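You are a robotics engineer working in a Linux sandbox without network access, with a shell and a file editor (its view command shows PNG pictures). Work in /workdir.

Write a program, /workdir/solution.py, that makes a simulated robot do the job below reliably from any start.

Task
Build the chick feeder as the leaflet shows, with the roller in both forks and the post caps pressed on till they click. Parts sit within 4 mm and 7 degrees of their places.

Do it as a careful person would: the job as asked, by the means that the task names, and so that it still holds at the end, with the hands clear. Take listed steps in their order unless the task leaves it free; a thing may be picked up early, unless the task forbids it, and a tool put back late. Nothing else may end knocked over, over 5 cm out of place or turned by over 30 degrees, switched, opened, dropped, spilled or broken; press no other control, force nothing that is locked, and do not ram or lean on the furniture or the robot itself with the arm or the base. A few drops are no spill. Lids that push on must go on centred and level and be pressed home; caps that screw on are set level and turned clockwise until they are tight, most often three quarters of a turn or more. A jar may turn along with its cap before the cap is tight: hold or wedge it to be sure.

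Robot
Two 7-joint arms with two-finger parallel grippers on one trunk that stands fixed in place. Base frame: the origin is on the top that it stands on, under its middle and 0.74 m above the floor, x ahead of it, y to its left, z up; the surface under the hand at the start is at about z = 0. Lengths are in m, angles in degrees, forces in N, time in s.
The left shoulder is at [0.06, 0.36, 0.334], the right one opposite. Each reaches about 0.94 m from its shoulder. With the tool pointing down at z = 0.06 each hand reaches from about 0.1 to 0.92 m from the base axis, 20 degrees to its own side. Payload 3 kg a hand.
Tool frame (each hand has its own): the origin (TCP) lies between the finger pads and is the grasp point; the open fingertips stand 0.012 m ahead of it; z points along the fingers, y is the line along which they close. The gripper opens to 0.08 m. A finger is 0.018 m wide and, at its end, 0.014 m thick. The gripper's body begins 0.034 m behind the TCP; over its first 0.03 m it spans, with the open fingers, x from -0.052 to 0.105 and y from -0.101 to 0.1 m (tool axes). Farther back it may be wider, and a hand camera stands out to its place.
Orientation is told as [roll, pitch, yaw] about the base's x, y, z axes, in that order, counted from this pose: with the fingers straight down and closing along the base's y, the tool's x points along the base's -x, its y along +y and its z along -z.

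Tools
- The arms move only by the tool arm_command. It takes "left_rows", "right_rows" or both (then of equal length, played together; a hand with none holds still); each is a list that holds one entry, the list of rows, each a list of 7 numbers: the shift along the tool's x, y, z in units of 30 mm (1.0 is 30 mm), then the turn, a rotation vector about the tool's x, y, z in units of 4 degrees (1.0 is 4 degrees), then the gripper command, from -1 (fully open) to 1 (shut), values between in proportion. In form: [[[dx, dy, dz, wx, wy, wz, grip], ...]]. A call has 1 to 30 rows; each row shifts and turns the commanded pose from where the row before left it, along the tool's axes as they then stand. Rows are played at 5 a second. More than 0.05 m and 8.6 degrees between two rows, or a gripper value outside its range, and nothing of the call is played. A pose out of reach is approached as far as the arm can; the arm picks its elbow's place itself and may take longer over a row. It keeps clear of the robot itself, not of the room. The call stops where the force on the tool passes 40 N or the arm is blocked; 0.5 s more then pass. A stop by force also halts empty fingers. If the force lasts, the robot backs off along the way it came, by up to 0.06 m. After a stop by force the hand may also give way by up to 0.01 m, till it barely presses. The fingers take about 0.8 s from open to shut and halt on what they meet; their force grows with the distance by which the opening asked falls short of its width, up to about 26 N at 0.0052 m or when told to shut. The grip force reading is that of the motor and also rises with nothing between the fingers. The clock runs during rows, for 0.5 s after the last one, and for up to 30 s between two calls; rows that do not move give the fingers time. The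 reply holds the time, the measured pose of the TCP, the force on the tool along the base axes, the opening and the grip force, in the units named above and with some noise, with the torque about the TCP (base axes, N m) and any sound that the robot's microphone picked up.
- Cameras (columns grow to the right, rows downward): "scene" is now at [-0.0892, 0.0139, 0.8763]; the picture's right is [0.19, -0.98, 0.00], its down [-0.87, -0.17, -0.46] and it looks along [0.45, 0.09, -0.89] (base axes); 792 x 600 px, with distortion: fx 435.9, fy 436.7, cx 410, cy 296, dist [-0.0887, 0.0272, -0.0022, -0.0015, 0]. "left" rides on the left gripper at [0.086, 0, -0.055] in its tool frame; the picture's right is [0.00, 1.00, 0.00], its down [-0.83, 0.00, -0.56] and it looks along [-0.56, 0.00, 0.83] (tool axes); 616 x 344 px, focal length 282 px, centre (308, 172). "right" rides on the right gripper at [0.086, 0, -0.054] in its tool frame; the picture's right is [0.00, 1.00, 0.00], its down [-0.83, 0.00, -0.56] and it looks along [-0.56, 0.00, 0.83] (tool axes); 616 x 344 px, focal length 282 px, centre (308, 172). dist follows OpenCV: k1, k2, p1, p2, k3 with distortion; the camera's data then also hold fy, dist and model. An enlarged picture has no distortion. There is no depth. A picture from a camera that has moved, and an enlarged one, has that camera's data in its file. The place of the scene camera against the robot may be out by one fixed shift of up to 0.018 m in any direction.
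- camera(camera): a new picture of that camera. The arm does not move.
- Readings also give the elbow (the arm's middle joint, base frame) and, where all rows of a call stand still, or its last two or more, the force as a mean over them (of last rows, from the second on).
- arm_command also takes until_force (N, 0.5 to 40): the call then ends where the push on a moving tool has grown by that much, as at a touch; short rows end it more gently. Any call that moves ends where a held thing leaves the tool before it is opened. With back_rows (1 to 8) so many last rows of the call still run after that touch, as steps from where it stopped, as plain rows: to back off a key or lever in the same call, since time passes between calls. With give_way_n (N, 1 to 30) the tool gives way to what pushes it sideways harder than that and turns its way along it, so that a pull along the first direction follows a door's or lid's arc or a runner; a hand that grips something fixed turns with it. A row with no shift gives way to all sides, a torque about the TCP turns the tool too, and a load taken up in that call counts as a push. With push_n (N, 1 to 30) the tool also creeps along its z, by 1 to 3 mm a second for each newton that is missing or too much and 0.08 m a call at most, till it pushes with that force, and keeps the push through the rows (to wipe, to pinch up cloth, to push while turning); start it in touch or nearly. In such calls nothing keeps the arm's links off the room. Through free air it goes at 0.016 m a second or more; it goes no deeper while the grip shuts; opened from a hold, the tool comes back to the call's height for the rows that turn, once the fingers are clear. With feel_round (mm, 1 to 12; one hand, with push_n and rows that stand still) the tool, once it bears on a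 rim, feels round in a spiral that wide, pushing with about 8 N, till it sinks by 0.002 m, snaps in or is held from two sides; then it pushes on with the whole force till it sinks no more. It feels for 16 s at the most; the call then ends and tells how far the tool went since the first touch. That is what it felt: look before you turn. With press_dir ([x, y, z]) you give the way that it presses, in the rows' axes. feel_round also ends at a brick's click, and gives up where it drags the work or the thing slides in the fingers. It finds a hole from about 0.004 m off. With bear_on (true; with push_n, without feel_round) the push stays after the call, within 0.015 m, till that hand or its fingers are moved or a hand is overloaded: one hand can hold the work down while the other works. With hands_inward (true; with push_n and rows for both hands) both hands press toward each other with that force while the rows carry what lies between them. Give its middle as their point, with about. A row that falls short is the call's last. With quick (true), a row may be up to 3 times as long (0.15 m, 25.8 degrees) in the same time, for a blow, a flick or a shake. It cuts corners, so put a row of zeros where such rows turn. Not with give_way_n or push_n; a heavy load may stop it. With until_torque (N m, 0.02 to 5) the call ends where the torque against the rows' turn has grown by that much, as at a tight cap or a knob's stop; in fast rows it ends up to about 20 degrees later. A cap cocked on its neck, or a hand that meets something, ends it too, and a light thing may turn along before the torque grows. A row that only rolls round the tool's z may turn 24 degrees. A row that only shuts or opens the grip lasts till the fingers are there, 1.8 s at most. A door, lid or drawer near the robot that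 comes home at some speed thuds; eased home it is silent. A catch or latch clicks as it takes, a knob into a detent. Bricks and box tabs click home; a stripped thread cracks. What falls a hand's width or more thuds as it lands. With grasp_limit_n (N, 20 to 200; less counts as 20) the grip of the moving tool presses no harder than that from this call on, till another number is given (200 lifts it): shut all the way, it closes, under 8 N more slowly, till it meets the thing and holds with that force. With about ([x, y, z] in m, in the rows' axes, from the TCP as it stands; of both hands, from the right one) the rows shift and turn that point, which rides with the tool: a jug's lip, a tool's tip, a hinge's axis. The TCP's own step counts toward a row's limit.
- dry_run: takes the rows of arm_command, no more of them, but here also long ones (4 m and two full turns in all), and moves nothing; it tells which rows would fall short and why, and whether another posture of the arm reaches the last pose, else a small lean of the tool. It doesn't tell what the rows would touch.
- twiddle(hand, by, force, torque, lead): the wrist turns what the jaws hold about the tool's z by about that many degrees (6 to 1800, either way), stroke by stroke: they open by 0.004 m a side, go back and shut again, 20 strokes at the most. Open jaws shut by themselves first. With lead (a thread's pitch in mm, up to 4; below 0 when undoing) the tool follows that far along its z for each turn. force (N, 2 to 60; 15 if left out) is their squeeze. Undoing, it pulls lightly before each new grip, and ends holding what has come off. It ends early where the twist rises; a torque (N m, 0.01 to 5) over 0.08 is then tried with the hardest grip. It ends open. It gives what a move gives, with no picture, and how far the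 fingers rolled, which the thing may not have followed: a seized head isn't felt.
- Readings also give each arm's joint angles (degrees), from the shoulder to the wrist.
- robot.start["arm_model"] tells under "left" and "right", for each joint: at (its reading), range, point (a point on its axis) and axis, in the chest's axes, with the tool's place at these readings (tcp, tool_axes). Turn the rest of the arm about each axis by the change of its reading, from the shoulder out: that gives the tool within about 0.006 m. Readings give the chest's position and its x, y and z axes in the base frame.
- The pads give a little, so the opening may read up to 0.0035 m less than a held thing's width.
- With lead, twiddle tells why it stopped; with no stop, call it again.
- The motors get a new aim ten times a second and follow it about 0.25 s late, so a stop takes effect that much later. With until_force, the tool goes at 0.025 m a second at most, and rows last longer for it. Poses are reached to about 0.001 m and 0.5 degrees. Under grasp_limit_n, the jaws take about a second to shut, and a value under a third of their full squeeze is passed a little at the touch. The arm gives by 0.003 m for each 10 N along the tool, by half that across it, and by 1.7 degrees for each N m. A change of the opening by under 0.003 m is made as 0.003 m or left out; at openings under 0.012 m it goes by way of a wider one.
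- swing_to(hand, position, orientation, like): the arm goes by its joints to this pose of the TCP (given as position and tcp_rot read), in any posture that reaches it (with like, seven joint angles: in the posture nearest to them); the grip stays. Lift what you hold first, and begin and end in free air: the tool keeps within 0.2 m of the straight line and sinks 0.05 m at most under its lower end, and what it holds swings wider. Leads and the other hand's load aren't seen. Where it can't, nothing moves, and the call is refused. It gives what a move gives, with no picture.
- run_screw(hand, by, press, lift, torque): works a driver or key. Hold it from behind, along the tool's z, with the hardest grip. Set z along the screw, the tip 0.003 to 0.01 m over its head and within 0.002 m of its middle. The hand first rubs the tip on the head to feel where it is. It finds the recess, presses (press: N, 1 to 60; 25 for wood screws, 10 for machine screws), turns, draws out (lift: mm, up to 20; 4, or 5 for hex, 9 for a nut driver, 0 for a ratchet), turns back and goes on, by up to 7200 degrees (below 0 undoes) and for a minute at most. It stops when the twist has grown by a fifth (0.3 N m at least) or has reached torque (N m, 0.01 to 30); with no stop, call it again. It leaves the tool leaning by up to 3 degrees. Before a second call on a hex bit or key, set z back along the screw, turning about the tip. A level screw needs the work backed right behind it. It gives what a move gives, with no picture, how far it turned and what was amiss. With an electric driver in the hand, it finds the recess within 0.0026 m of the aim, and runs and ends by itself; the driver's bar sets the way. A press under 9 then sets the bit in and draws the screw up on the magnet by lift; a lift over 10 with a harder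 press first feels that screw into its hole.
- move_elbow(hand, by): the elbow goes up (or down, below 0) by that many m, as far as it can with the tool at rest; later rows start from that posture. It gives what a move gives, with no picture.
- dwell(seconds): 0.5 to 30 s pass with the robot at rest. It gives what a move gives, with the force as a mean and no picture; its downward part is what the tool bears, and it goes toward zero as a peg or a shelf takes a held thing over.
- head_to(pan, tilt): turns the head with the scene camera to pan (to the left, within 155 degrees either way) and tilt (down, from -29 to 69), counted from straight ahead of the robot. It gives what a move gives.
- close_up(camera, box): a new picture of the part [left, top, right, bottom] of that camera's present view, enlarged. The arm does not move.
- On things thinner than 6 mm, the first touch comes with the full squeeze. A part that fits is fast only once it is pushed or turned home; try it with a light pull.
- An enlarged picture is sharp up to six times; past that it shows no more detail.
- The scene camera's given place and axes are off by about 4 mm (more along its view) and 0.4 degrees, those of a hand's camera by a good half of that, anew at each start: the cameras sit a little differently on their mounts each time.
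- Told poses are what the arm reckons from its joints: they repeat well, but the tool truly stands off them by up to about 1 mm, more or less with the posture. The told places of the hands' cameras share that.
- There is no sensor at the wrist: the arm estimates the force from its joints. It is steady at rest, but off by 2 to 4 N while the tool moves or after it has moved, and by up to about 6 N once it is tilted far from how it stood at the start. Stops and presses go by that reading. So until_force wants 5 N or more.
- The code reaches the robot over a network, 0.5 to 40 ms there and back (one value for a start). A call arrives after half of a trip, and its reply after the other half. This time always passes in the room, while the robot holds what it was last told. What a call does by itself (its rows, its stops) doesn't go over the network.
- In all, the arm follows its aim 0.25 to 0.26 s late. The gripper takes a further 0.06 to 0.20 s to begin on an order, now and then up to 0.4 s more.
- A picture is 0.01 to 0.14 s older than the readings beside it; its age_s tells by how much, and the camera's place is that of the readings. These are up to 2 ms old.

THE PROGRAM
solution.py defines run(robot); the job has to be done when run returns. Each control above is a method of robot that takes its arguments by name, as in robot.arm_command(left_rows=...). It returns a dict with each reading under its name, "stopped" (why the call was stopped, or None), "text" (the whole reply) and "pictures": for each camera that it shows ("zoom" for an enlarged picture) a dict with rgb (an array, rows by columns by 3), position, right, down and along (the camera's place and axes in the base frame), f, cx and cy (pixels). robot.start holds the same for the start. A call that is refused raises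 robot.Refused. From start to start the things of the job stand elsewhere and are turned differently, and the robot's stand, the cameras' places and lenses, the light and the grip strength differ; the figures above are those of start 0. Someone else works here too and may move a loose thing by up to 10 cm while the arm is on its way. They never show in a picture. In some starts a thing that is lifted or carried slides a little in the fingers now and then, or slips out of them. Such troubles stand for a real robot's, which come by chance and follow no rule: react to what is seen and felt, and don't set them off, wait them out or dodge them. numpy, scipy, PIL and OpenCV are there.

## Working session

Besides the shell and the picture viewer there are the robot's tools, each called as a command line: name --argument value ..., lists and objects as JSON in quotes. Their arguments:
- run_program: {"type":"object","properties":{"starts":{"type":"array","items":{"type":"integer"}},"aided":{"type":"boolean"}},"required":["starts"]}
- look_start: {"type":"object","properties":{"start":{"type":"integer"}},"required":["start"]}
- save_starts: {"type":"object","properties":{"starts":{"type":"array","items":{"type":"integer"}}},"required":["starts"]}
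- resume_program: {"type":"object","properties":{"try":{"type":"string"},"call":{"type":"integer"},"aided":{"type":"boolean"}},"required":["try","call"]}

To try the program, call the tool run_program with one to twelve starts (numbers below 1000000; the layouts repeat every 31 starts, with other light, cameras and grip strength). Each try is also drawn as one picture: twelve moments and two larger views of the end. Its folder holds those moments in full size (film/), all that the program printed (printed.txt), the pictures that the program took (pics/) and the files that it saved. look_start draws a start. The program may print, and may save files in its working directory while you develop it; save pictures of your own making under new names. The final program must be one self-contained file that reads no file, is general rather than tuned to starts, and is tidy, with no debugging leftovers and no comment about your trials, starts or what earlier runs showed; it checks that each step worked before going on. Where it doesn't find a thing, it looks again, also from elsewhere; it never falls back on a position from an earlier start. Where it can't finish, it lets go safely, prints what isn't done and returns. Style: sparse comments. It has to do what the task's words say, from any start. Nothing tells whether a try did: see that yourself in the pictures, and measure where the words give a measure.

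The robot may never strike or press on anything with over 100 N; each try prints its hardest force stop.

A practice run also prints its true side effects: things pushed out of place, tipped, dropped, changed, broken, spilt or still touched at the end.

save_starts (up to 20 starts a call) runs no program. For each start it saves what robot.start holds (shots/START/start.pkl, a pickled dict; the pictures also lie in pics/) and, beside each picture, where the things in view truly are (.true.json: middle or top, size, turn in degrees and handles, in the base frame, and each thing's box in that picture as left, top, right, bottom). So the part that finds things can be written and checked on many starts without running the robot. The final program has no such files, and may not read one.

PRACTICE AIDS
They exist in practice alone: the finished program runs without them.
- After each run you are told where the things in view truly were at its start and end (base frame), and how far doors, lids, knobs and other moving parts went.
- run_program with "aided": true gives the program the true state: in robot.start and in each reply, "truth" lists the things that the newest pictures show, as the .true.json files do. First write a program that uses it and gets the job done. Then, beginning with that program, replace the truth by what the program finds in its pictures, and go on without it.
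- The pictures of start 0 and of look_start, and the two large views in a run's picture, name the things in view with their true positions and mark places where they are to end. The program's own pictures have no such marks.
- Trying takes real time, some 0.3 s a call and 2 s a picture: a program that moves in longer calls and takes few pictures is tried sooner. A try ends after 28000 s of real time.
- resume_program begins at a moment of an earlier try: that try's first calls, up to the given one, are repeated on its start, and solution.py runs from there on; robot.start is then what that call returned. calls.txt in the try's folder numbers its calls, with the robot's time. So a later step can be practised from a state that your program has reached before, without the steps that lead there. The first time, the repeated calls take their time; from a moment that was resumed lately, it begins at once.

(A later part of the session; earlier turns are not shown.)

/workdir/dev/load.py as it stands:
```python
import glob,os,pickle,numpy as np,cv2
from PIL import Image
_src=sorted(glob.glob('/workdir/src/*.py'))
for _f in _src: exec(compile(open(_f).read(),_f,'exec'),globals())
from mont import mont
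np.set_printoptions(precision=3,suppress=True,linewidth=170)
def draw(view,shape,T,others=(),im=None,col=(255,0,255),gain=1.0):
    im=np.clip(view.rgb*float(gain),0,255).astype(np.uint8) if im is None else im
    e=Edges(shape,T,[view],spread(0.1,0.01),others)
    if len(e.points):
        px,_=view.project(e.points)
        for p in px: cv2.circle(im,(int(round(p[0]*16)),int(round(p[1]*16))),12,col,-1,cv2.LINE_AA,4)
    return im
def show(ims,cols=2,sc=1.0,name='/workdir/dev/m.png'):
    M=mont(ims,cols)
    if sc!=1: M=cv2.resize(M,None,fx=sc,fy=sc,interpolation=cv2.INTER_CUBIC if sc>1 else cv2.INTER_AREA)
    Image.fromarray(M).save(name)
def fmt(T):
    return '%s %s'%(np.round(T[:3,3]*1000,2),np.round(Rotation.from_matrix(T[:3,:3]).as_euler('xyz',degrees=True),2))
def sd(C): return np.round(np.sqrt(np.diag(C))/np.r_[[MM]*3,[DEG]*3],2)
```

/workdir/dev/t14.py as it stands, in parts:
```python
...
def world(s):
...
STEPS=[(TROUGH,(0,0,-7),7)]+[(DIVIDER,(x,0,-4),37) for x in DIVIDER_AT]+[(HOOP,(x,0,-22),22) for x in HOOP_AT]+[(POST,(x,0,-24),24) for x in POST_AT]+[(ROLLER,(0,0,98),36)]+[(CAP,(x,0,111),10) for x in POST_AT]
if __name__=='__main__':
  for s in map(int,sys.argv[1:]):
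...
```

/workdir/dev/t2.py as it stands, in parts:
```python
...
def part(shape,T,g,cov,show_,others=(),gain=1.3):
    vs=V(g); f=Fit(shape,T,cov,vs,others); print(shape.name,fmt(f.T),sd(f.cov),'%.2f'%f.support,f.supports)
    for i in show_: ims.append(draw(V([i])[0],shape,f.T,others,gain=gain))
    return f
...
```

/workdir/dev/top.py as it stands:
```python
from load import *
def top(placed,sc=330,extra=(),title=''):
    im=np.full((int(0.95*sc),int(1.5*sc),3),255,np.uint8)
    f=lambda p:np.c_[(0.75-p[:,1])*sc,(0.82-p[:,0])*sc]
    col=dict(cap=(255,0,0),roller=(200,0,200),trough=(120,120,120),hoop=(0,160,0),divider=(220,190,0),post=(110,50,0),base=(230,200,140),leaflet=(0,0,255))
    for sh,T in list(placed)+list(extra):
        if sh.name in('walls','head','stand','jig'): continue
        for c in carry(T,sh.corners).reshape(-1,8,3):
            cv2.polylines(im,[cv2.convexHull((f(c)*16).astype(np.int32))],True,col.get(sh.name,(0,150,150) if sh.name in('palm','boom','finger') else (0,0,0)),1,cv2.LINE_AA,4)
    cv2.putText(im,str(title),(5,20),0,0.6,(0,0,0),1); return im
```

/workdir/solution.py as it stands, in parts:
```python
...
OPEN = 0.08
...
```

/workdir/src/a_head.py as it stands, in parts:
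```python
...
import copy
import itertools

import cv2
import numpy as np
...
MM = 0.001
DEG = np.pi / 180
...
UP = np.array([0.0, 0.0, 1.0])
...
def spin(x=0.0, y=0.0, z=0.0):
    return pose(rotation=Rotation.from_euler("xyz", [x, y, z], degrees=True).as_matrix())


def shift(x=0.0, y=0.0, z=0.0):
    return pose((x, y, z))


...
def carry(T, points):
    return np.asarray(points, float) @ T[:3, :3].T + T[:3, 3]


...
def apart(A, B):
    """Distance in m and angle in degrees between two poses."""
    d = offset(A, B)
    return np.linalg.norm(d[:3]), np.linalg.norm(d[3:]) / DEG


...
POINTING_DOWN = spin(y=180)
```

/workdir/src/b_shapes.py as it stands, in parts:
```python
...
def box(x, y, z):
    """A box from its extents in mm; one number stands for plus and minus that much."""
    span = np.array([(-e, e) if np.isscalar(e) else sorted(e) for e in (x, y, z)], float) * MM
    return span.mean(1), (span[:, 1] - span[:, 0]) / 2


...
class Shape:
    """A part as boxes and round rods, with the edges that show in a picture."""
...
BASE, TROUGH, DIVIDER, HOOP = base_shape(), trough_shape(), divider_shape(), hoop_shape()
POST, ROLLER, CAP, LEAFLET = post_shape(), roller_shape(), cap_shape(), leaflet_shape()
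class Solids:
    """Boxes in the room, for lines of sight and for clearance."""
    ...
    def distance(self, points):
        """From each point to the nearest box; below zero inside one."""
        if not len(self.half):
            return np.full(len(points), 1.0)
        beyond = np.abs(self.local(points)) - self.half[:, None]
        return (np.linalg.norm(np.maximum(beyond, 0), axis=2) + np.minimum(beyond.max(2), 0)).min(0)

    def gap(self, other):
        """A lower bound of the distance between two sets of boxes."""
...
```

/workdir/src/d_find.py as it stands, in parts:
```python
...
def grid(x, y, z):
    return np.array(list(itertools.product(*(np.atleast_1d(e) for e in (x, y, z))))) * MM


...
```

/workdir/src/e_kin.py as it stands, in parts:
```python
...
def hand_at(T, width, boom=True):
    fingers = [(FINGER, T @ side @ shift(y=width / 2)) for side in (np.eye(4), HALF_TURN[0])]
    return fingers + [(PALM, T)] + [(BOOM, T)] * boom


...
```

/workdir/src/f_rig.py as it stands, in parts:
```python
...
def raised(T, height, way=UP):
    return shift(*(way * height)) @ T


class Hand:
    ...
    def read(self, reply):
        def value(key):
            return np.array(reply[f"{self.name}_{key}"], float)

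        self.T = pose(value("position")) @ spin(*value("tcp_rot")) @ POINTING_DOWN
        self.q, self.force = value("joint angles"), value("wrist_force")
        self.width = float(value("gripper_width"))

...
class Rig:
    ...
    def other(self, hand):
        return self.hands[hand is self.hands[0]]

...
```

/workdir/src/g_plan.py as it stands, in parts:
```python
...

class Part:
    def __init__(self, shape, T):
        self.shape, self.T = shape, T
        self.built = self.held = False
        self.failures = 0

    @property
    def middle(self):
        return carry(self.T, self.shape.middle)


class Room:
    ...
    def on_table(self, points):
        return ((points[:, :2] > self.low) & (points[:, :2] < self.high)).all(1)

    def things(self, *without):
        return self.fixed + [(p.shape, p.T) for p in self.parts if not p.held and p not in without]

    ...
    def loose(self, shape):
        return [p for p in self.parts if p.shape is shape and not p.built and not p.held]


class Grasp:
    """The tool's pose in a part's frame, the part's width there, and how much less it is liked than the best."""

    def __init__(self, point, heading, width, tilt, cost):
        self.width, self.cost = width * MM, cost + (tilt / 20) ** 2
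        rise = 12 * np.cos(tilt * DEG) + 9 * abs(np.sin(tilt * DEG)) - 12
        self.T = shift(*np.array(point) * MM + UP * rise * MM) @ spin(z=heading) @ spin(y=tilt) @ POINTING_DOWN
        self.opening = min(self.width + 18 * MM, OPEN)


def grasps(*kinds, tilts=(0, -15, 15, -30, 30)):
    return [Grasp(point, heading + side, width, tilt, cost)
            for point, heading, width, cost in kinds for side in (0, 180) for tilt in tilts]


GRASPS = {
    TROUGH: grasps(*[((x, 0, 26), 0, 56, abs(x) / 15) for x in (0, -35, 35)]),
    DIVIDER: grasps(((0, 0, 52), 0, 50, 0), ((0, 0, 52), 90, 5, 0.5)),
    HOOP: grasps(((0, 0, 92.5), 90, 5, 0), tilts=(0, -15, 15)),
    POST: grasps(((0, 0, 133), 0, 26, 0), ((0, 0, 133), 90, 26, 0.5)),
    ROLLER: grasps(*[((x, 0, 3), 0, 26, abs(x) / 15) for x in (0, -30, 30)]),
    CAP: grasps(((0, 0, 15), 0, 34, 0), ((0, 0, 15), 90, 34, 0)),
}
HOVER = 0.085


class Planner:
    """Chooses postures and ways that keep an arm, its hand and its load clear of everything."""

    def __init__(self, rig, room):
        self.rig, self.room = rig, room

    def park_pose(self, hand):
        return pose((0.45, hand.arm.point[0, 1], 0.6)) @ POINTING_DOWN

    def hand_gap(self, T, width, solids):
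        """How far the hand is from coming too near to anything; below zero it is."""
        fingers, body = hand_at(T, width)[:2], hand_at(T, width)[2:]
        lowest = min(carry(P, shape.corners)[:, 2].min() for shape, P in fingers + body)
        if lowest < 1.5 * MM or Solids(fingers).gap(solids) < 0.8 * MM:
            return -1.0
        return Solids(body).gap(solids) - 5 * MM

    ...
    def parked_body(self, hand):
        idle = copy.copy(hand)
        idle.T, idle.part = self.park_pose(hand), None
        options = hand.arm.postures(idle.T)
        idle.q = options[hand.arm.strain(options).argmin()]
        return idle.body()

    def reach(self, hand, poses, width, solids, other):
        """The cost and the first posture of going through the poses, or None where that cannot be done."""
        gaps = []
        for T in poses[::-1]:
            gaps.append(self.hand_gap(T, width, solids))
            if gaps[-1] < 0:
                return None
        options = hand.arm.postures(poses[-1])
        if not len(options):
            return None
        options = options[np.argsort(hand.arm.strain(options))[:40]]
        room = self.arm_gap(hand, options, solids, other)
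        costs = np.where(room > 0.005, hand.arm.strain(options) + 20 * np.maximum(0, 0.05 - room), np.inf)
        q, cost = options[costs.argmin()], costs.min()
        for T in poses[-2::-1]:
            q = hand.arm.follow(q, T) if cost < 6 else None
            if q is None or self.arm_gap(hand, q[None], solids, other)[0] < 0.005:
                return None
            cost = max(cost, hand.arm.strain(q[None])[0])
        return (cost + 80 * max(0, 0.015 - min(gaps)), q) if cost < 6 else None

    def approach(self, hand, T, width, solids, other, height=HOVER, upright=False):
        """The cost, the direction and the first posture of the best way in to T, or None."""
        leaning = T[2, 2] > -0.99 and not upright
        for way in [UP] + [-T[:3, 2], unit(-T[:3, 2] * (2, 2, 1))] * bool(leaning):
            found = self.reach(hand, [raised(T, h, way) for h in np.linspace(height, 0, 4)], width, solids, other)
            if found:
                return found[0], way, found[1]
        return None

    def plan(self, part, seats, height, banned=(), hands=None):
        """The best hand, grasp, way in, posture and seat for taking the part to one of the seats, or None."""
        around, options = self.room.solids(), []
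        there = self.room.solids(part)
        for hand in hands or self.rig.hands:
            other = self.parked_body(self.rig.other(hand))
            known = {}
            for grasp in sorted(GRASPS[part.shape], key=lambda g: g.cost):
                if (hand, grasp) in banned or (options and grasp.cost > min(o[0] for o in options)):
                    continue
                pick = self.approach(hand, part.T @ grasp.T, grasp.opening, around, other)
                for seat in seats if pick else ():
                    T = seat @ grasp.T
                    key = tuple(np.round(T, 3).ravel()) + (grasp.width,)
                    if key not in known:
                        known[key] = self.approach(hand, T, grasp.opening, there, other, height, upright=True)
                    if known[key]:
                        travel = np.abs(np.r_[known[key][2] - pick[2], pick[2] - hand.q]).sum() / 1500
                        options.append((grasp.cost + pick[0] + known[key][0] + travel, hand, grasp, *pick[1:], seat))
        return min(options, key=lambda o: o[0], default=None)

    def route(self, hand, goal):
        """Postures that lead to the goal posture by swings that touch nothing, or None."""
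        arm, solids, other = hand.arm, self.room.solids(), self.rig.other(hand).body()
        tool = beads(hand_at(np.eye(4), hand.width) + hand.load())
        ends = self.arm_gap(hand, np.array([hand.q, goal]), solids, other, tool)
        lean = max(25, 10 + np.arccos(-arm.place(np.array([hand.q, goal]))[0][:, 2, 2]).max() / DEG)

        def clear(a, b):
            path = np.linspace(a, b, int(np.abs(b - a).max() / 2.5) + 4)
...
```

View /workdir/dev/m.png

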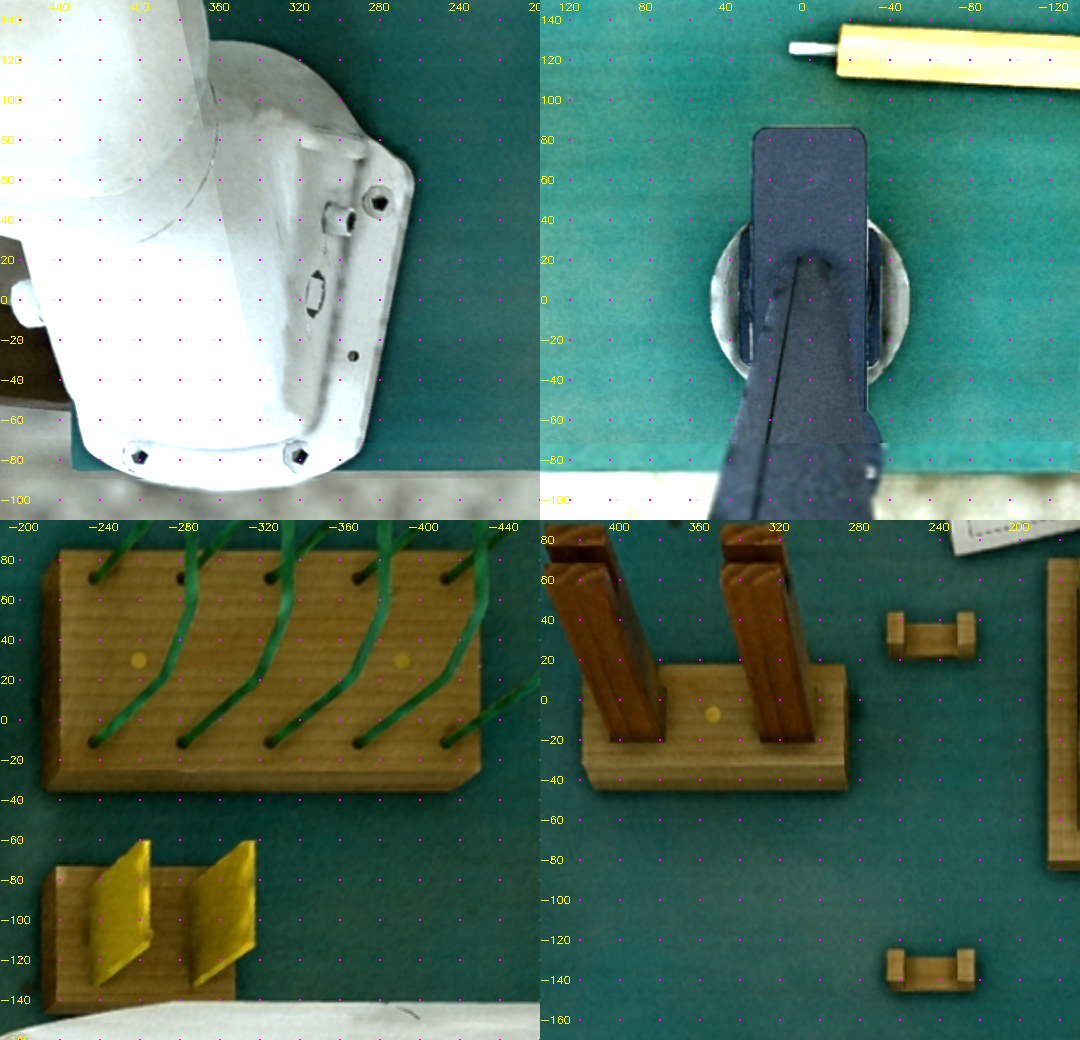

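```bash
cd /workdir && python3 - <<'E'
p='/workdir/src/e_kin.py'; s=open(p).read()
a=s.index('FOOT = '); b=s.index('HEAD = ')
s=s[:a]+'''FOOT = Shape("foot", [box((-155, 22), 97, (0, 30)), box((-150, 52), 72, (0, 100)), box((-100, 72), 45, (0, 145))])
MAST = Shape("mast", [box(50, 25, (0, 48)), box(25, 50, (0, 48)), box(39, 39, (0, 80)), box((-130, 76), 27, (75, 116))],
             rods=[(np.array([0, 0, 0.11]), np.array([-0.17, 0, 0.78]), 20 * MM)])
'''+s[b:]
open(p,'w').write(s)
p='/workdir/src/g_plan.py'; s=open(p).read()
a=s.index('RACKS = '); b=s.index('class Part:')
s=s[:a]+'''RACKS = {HOOP: Shape("rack", [box(18, 55, (0, 20))]), DIVIDER: Shape("rack", [box(21, 34, (0, 17))]),
         POST: Shape("rack", [box(28, 28, (0, 26))]),
         ROLLER: Shape("cradle", [box((76 * s, 94 * s), 23, (0, 20)) for s in (-1, 1)])}


'''+s[b:]
a=s.index('class Grasp:'); b=s.index('HOVER = ')
s=s[:a]+'''class Grasp:
    """A way to take a part: T is the tool's pose in the part's frame before the jaws shut, shut the pose after.

    A grasp that is askew or aside lets the jaws turn or push the part into line.
    """

    def __init__(self, point, heading, width, cost, tilt=0, along=0, aside=0, askew=0):
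        self.width = width * MM
        self.cost = cost + (tilt / 14) ** 2 + abs(aside) / 5 + (askew / 18) ** 2
        self.fine = abs(tilt) <= 30 and self.cost < 7
        rise = 12 * np.cos(tilt * DEG) + 9 * abs(np.sin(tilt * DEG)) - 12
        centre, lean = shift(*np.array(point) * MM + UP * rise * MM) @ spin(z=heading), spin(y=tilt) @ POINTING_DOWN
        self.shut = centre @ shift(x=along * MM) @ lean
        self.T = centre @ spin(z=askew) @ shift(along * MM, aside * MM) @ lean
        across_jaws = width * (np.cos(askew * DEG) + abs(np.sin(askew * DEG)))
        self.opening = min((across_jaws + 18 + 2 * abs(aside)) * MM, OPEN)


def grasps(point, heading, width, cost=0.0, tilts=(15, 30, 45), alongs=(), asides=(), askews=(), lean=15):
    def both(values):
        return [0] + [s * v for v in values for s in (-1, 1)]

    return [Grasp(point, heading + side, width, cost + abs(along) / lean, tilt, along, aside, askew)
            for side, tilt, along, aside, askew in itertools.product((0, 180), *map(both, (tilts, alongs, asides, askews)))]


GRASPS = {
    TROUGH: grasps((0, 0, 26), 0, 56, alongs=(35, 70, 100)),
    DIVIDER: grasps((0, 0, 52), 0, 50) + grasps((0, 0, 52), 90, 5, 0.5, asides=(20,)),
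    HOOP: grasps((0, 0, 92.5), 90, 5, tilts=(15, 30)),
    POST: grasps((0, 0, 133), 0, 26, tilts=(15, 30)) + grasps((0, 0, 133), 90, 26, 0.5, tilts=(15, 30)),
    ROLLER: grasps((0, 0, 3), 0, 26, alongs=(30, 60, 90, 115), asides=(20,)),
    CAP: [grasp for heading in (0, 90) for grasp in grasps(
        (0, 0, 15), heading, 34, tilts=(15, 30, 45, 60), alongs=(13,), asides=(12,), askews=(20, 38), lean=2)],
}
'''+s[b:]
s=s.replace('''    def plan(self, part, seats, height, banned=(), hands=None):''','''    def plan(self, part, seats, height, fine=True, banned=()):''')
a=s.index('        around, options = self.room.solids(), []'); b=s.index('    def route(')
s=s[:a]+'''        around, there = self.room.solids(), self.room.solids(part)
        others = {hand: self.parked_body(self.rig.other(hand)) for hand in self.rig.hands}
        best, known = None, {}
        for grasp, hand in itertools.product(sorted(GRASPS[part.shape], key=lambda g: g.cost), self.rig.hands):
            if best and grasp.cost + 0.4 > best.cost:
                break
            if (hand, grasp) in banned or (fine and not grasp.fine):
                continue
            pick = self.approach(hand, part.T @ grasp.T, grasp.opening, around, others[hand])
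            for seat in seats if pick else ():
                T = seat @ grasp.shut
                key = (hand, grasp.width, *np.round(T, 3).ravel())
                if key not in known:
                    known[key] = self.approach(hand, T, grasp.width + 12 * MM, there, others[hand], height)
                if known[key]:
                    travel = np.abs(np.r_[known[key][2] - pick[2], pick[2] - hand.q]).sum() / 1500
                    cost = grasp.cost + pick[0] + known[key][0] + travel
                    if not best or cost < best.cost:
                        best = Plan(cost, part, hand, grasp, seat)
        return best

    def free_spots(self, part, seats, height, count=3):
        """Poses on the open table from which the part can well be taken to its seats."""
        solids, was = self.room.solids(part), part.T
        spots = grid(np.arange(150, 720, 40), np.arange(-640, 641, 40), 0)
        spots = spots[self.room.on_table(spots + (0.1, 0.1, 0)) & self.room.on_table(spots - (0.1, 0.1, 0))]
        heading = np.arctan2(was[1, 0], was[0, 0]) / DEG
        options = []
        for turned in range(0, 180 if part.shape is not CAP else 90, 30):
            rest = spin(z=heading + turned) @ LOOKS[part.shape].rests[0]
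            points = carry(raised(rest, 0.02), LOOKS[part.shape].core[::3])
            room = solids.distance((spots[:, None] + points).reshape(-1, 3)).reshape(len(spots), -1).min(1)
            costs = np.linalg.norm(spots - part.middle, axis=1) + 8 * np.maximum(0, 0.09 - room)
            options += [(costs[i], shift(*spots[i]) @ rest) for i in np.flatnonzero(room > 0.04)]
        tried, found = [], []
        for _, T in sorted(options, key=lambda o: o[0]):
            if len(found) < count and len(tried) < 25 and all(apart(T, other)[0] > 0.07 for other in tried):
                tried.append(T)
                part.T = T
                plan = self.plan(part, seats, height)
                found += [T] * bool(plan and plan.cost < 2.5)
        part.T = was
        return [T @ twin for T in found for twin in part.shape.twins if twin[2, 2] > 0]

'''+s[b:]
s=s.replace('''HOVER = 0.085
''','''HOVER = 0.085
Plan = namedtuple("Plan", "cost part hand grasp seat")
''').replace("if cost < 6 else None","if cost < 9 else None").replace(", height=HOVER, upright=False):",", height=HOVER):").replace("leaning = T[2, 2] > -0.99 and not upright","leaning = T[2, 2] > -0.99 and height == HOVER")
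open(p,'w').write(s)
p='/workdir/src/a_head.py'; s=open(p).read()
s=s.replace('import itertools\n','import itertools\nfrom collections import namedtuple\n'); open(p,'w').write(s)
p='/workdir/dev/t14.py'; s=open(p).read()
a=s.index("if __name__")
s=s[:a]+'''def desc(pl):
    g=pl.grasp; tilt=np.arccos(-g.T[2,2])/DEG; off=np.hypot(*g.shut[:2,3])*1000; rough=apart(g.T,g.shut)
    return '%s%s%.1f%s%s%s'%(pl.part.shape.name[0],pl.hand.name[0].upper(),pl.cost,'/%.0f'%tilt if tilt>1 else '','+%.0f'%off if off>1 else '','~%.0f,%.0f'%(rough[0]*1000,rough[1]) if max(rough)>1e-3 else '')
if __name__=='__main__':
  for s in map(int,sys.argv[1:]):
    rig,room,pl,B=world(s); out=[]; t=time.time()
    for k,(sh,at,entry) in enumerate(STEPS):
        seat=B@shift(*np.array(at)*MM); c=room.loose(sh)
        if not c: out.append(sh.name[0]+'?'); continue
        seats=[seat@w for w in sh.twins if w[2,2]>0]
        c=sorted(c,key=lambda p:np.linalg.norm(p.middle-seat[:3,3]))[:2]
        ok=[x for x in [pl.plan(p,seats,entry*MM+0.04) for p in c] if x]
        best=min(ok,key=lambda x:x.cost) if ok else None; p=best.part if ok else c[0]
        if sh in (TROUGH,ROLLER,CAP,DIVIDER) and (not best or best.cost>3): out.append(desc(best) if best else sh.name+'!')
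        if sh in (TROUGH,ROLLER,CAP) and (not best or best.cost>4):
            spots=pl.free_spots(p,seats,entry*MM+0.04); f=pl.plan(p,spots,HOVER,fine=False); out.append('[late %s]'%(desc(f) if f else None))
            built=[x for x in room.parts if x.built and x.shape is not TROUGH]
            for x in built: x.held=True
            f=pl.plan(p,spots,HOVER,fine=False); out.append('[early %s %s]'%(desc(f) if f else None,f and fmt(f.seat)))
            for x in built: x.held=False
        p.T=seat; p.built=True
    print(s,' '.join(out),'%.0fs'%(time.time()-t),flush=True)
'''
open(p,'w').write(s)
E
cd dev; export OMP_NUM_THREADS=1; python3 t14.py $(seq 0 15) > /tmp/a.txt & python3 t14.py $(seq 16 30) > /tmp/b.txt; wait; cat /tmp/a.txt /tmp/b.txt
```

```text
0  4s
1  3s
2  3s
3 tL5.2/15+35 [late tL5.8/15+35] [early tL5.8/15+35 [ 150. -160.    0.] [ 0.  0. 80.]] dL6.5/30 dL7.0/30 7s
4 tR6.8/15+70 [late tR7.0/15+70] [early tR7.0/15+70 [150. 120.   0.] [  0.   0. -45.]] cR4.3/15 [late cR4.3/15] [early cR4.3/15 [ 550. -520.    0.] [  0.   0. 169.]] cap! [late None] [early cR2.2/15 [ 590. -360.    0.] [ 0.  0. 17.]] 22s
5 tR6.1+70 [late tR6.2+70] [early tR6.2+70 [190.  40.   0.] [  0.   0. -96.]] dL6.7/30 cL3.2/15 6s
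6 dR5.0/15 dR6.6/30 cL6.8/30 [late cL7.1/30] [early cL6.1/30 [ 190. -200.    0.] [   0.    0. -175.]] c? 13s
7  4s
8 roller! [late rL9.7/15+115] [early rL9.8/15+115 [630. 480.  15.] [  0.   0. -82.]] cL3.9/15~0,20 7s
9 tL4.5/15+35 [late tL4.6/15+35] [early tL4.6/15+35 [190. 120.   0.] [  0.   0. 102.]] cL7.4/30~0,20 [late cL7.0/30~0,20] [early cL7.0/30~0,20 [190.   0.   0.] [ 0.  0. 33.]] c? 7s
10  3s
11  4s
12 tR3.7+35 3s
13 dR5.0/15 dR6.6/30 c? c? 3s
14 rR7.4/15~20,0 [late rR7.3/15~20,0] [early rR5.5+60 [150. 160.  15.] [ 0.  0. -9.]] 12s
15  2s
16 dL6.5/30 dL7.0/30 cL3.5/15~0,20 c? 5s
17 roller! [late None] [early None None] 6s
18 roller! [late rL10.5/15+115] [early rR5.5~20,0 [190. 120.  15.] [  0.   0. -95.]] cL3.3/15 10s
19 tL4.8/15+35 [late tL4.8/15+35] [early tL4.8/15+35 [190. 120.   0.] [  0.   0. 100.]] cR3.5/15 6s
20  3s
21  4s
22 rL4.7/15 [late rL4.7/15] [early rL3.3/15 [230. 640.  15.] [ 0.  0. 30.]] cap! [late cR14.1/30+13~5,20] [early cR14.1/30+13~5,20 [150. 160.   0.] [ 0.  0. -2.]] 11s
23  4s
24  3s
25 rL5.1 [late rL4.9] [early rL4.9 [510. 600.  15.] [  0.   0. -92.]] cL5.9/30 [late cL6.1/30] [early cL6.1/30 [150. -40.   0.] [ 0.  0. 22.]] 13s
26 rL9.2+60 [late rL9.1/15] [early rL9.1/15 [430. 600.  15.] [  0.   0. 168.]] 13s
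27  3s
28  4s
29 rR5.0/15+30 [late rL4.6/15] [early rL4.6/15 [510. 480.  15.] [  0.   0. -95.]] cL3.3/15 14s
30 c? 2s
```

```bash
cd /workdir/dev && cat > t15.py <<'E'
from t14 import *
from top import top
rig,room,pl,B=world(17); p=room.loose(ROLLER)[0]; print(fmt(p.T),[fmt(T) for s,T in room.fixed if s in(LEAFLET,BASE)])
S=room.solids(); R=[]
for al in (-140,-115,-90,-60,0,60,90,115,140):
  for asd in (-25,-20,20,25):
    for tl in (-45,-30,-15,0,15,30,45):
      for hd in (0,180):
        g=Grasp((0,0,3),hd,26,0,tl,al,asd); T=p.T@g.T
        R.append((round(Solids(hand_at(T,.08)[2:]).gap(S)*1000,1),round(Solids(hand_at(T,.08)[:2]).gap(S)*1000,1),al,asd,tl,hd))
print(*[tuple(map(float,r)) for r in sorted(R,reverse=True)[:6]],sep='\n')
show([top(room.bounds+room.things(),500)],1)
E
python3 t15.py
```

```text
[504.  26.  13.] [  0.   0. -98.] ['[385. -10.  38.] [  0.   0. -90.]', '[571.56 -75.3    0.  ] [ 0. 29.  2.]']
(25.8, 7.0, 140.0, -20.0, 45.0, 180.0)
(25.8, 7.0, -140.0, 20.0, -45.0, 0.0)
(25.8, 2.0, 140.0, -25.0, 45.0, 180.0)
(25.8, 2.0, -140.0, 25.0, -45.0, 0.0)
(25.8, -9.0, 140.0, 20.0, 45.0, 180.0)
(25.8, -9.0, -140.0, -20.0, -45.0, 0.0)
```

View /workdir/dev/m.png

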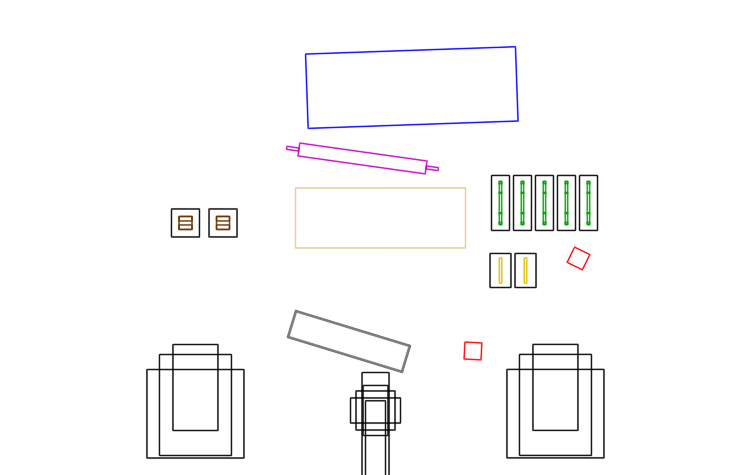

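```bash
cd /workdir/dev && cat > t15.py <<'E'
from t14 import *
rig,room,pl,B=world(17); p=room.loose(ROLLER)[0]
S=room.solids(); R=[]; O={h:pl.parked_body(rig.other(h)) for h in rig.hands}
for al in (-120,-90,0,90,120):
  for asd in (-24,-20,0,20,24):
    for tl in (-60,-45,-30,-15,0,15,30,45,60):
        g=Grasp((0,0,3),0,26,0,tl,al,asd); T=p.T@g.T
        gp=pl.hand_gap(T,g.opening,S)
        if gp>-0.004: print(round(gp*1000,1),al,asd,tl,[(a:=pl.approach(h,T,g.opening,S,O[h])) and round(a[0],1) for h in rig.hands])
        g=Grasp((0,0,3),180,26,0,tl,al,asd); T=p.T@g.T
        gp=pl.hand_gap(T,g.opening,S)
        if gp>-0.004: print('flip',round(gp*1000,1),al,asd,tl,[(a:=pl.approach(h,T,g.opening,S,O[h])) and round(a[0],1) for h in rig.hands])
E
python3 t15.py
```

```text
flip 0.9 120 0 45 [np.float64(1.9), None]
```

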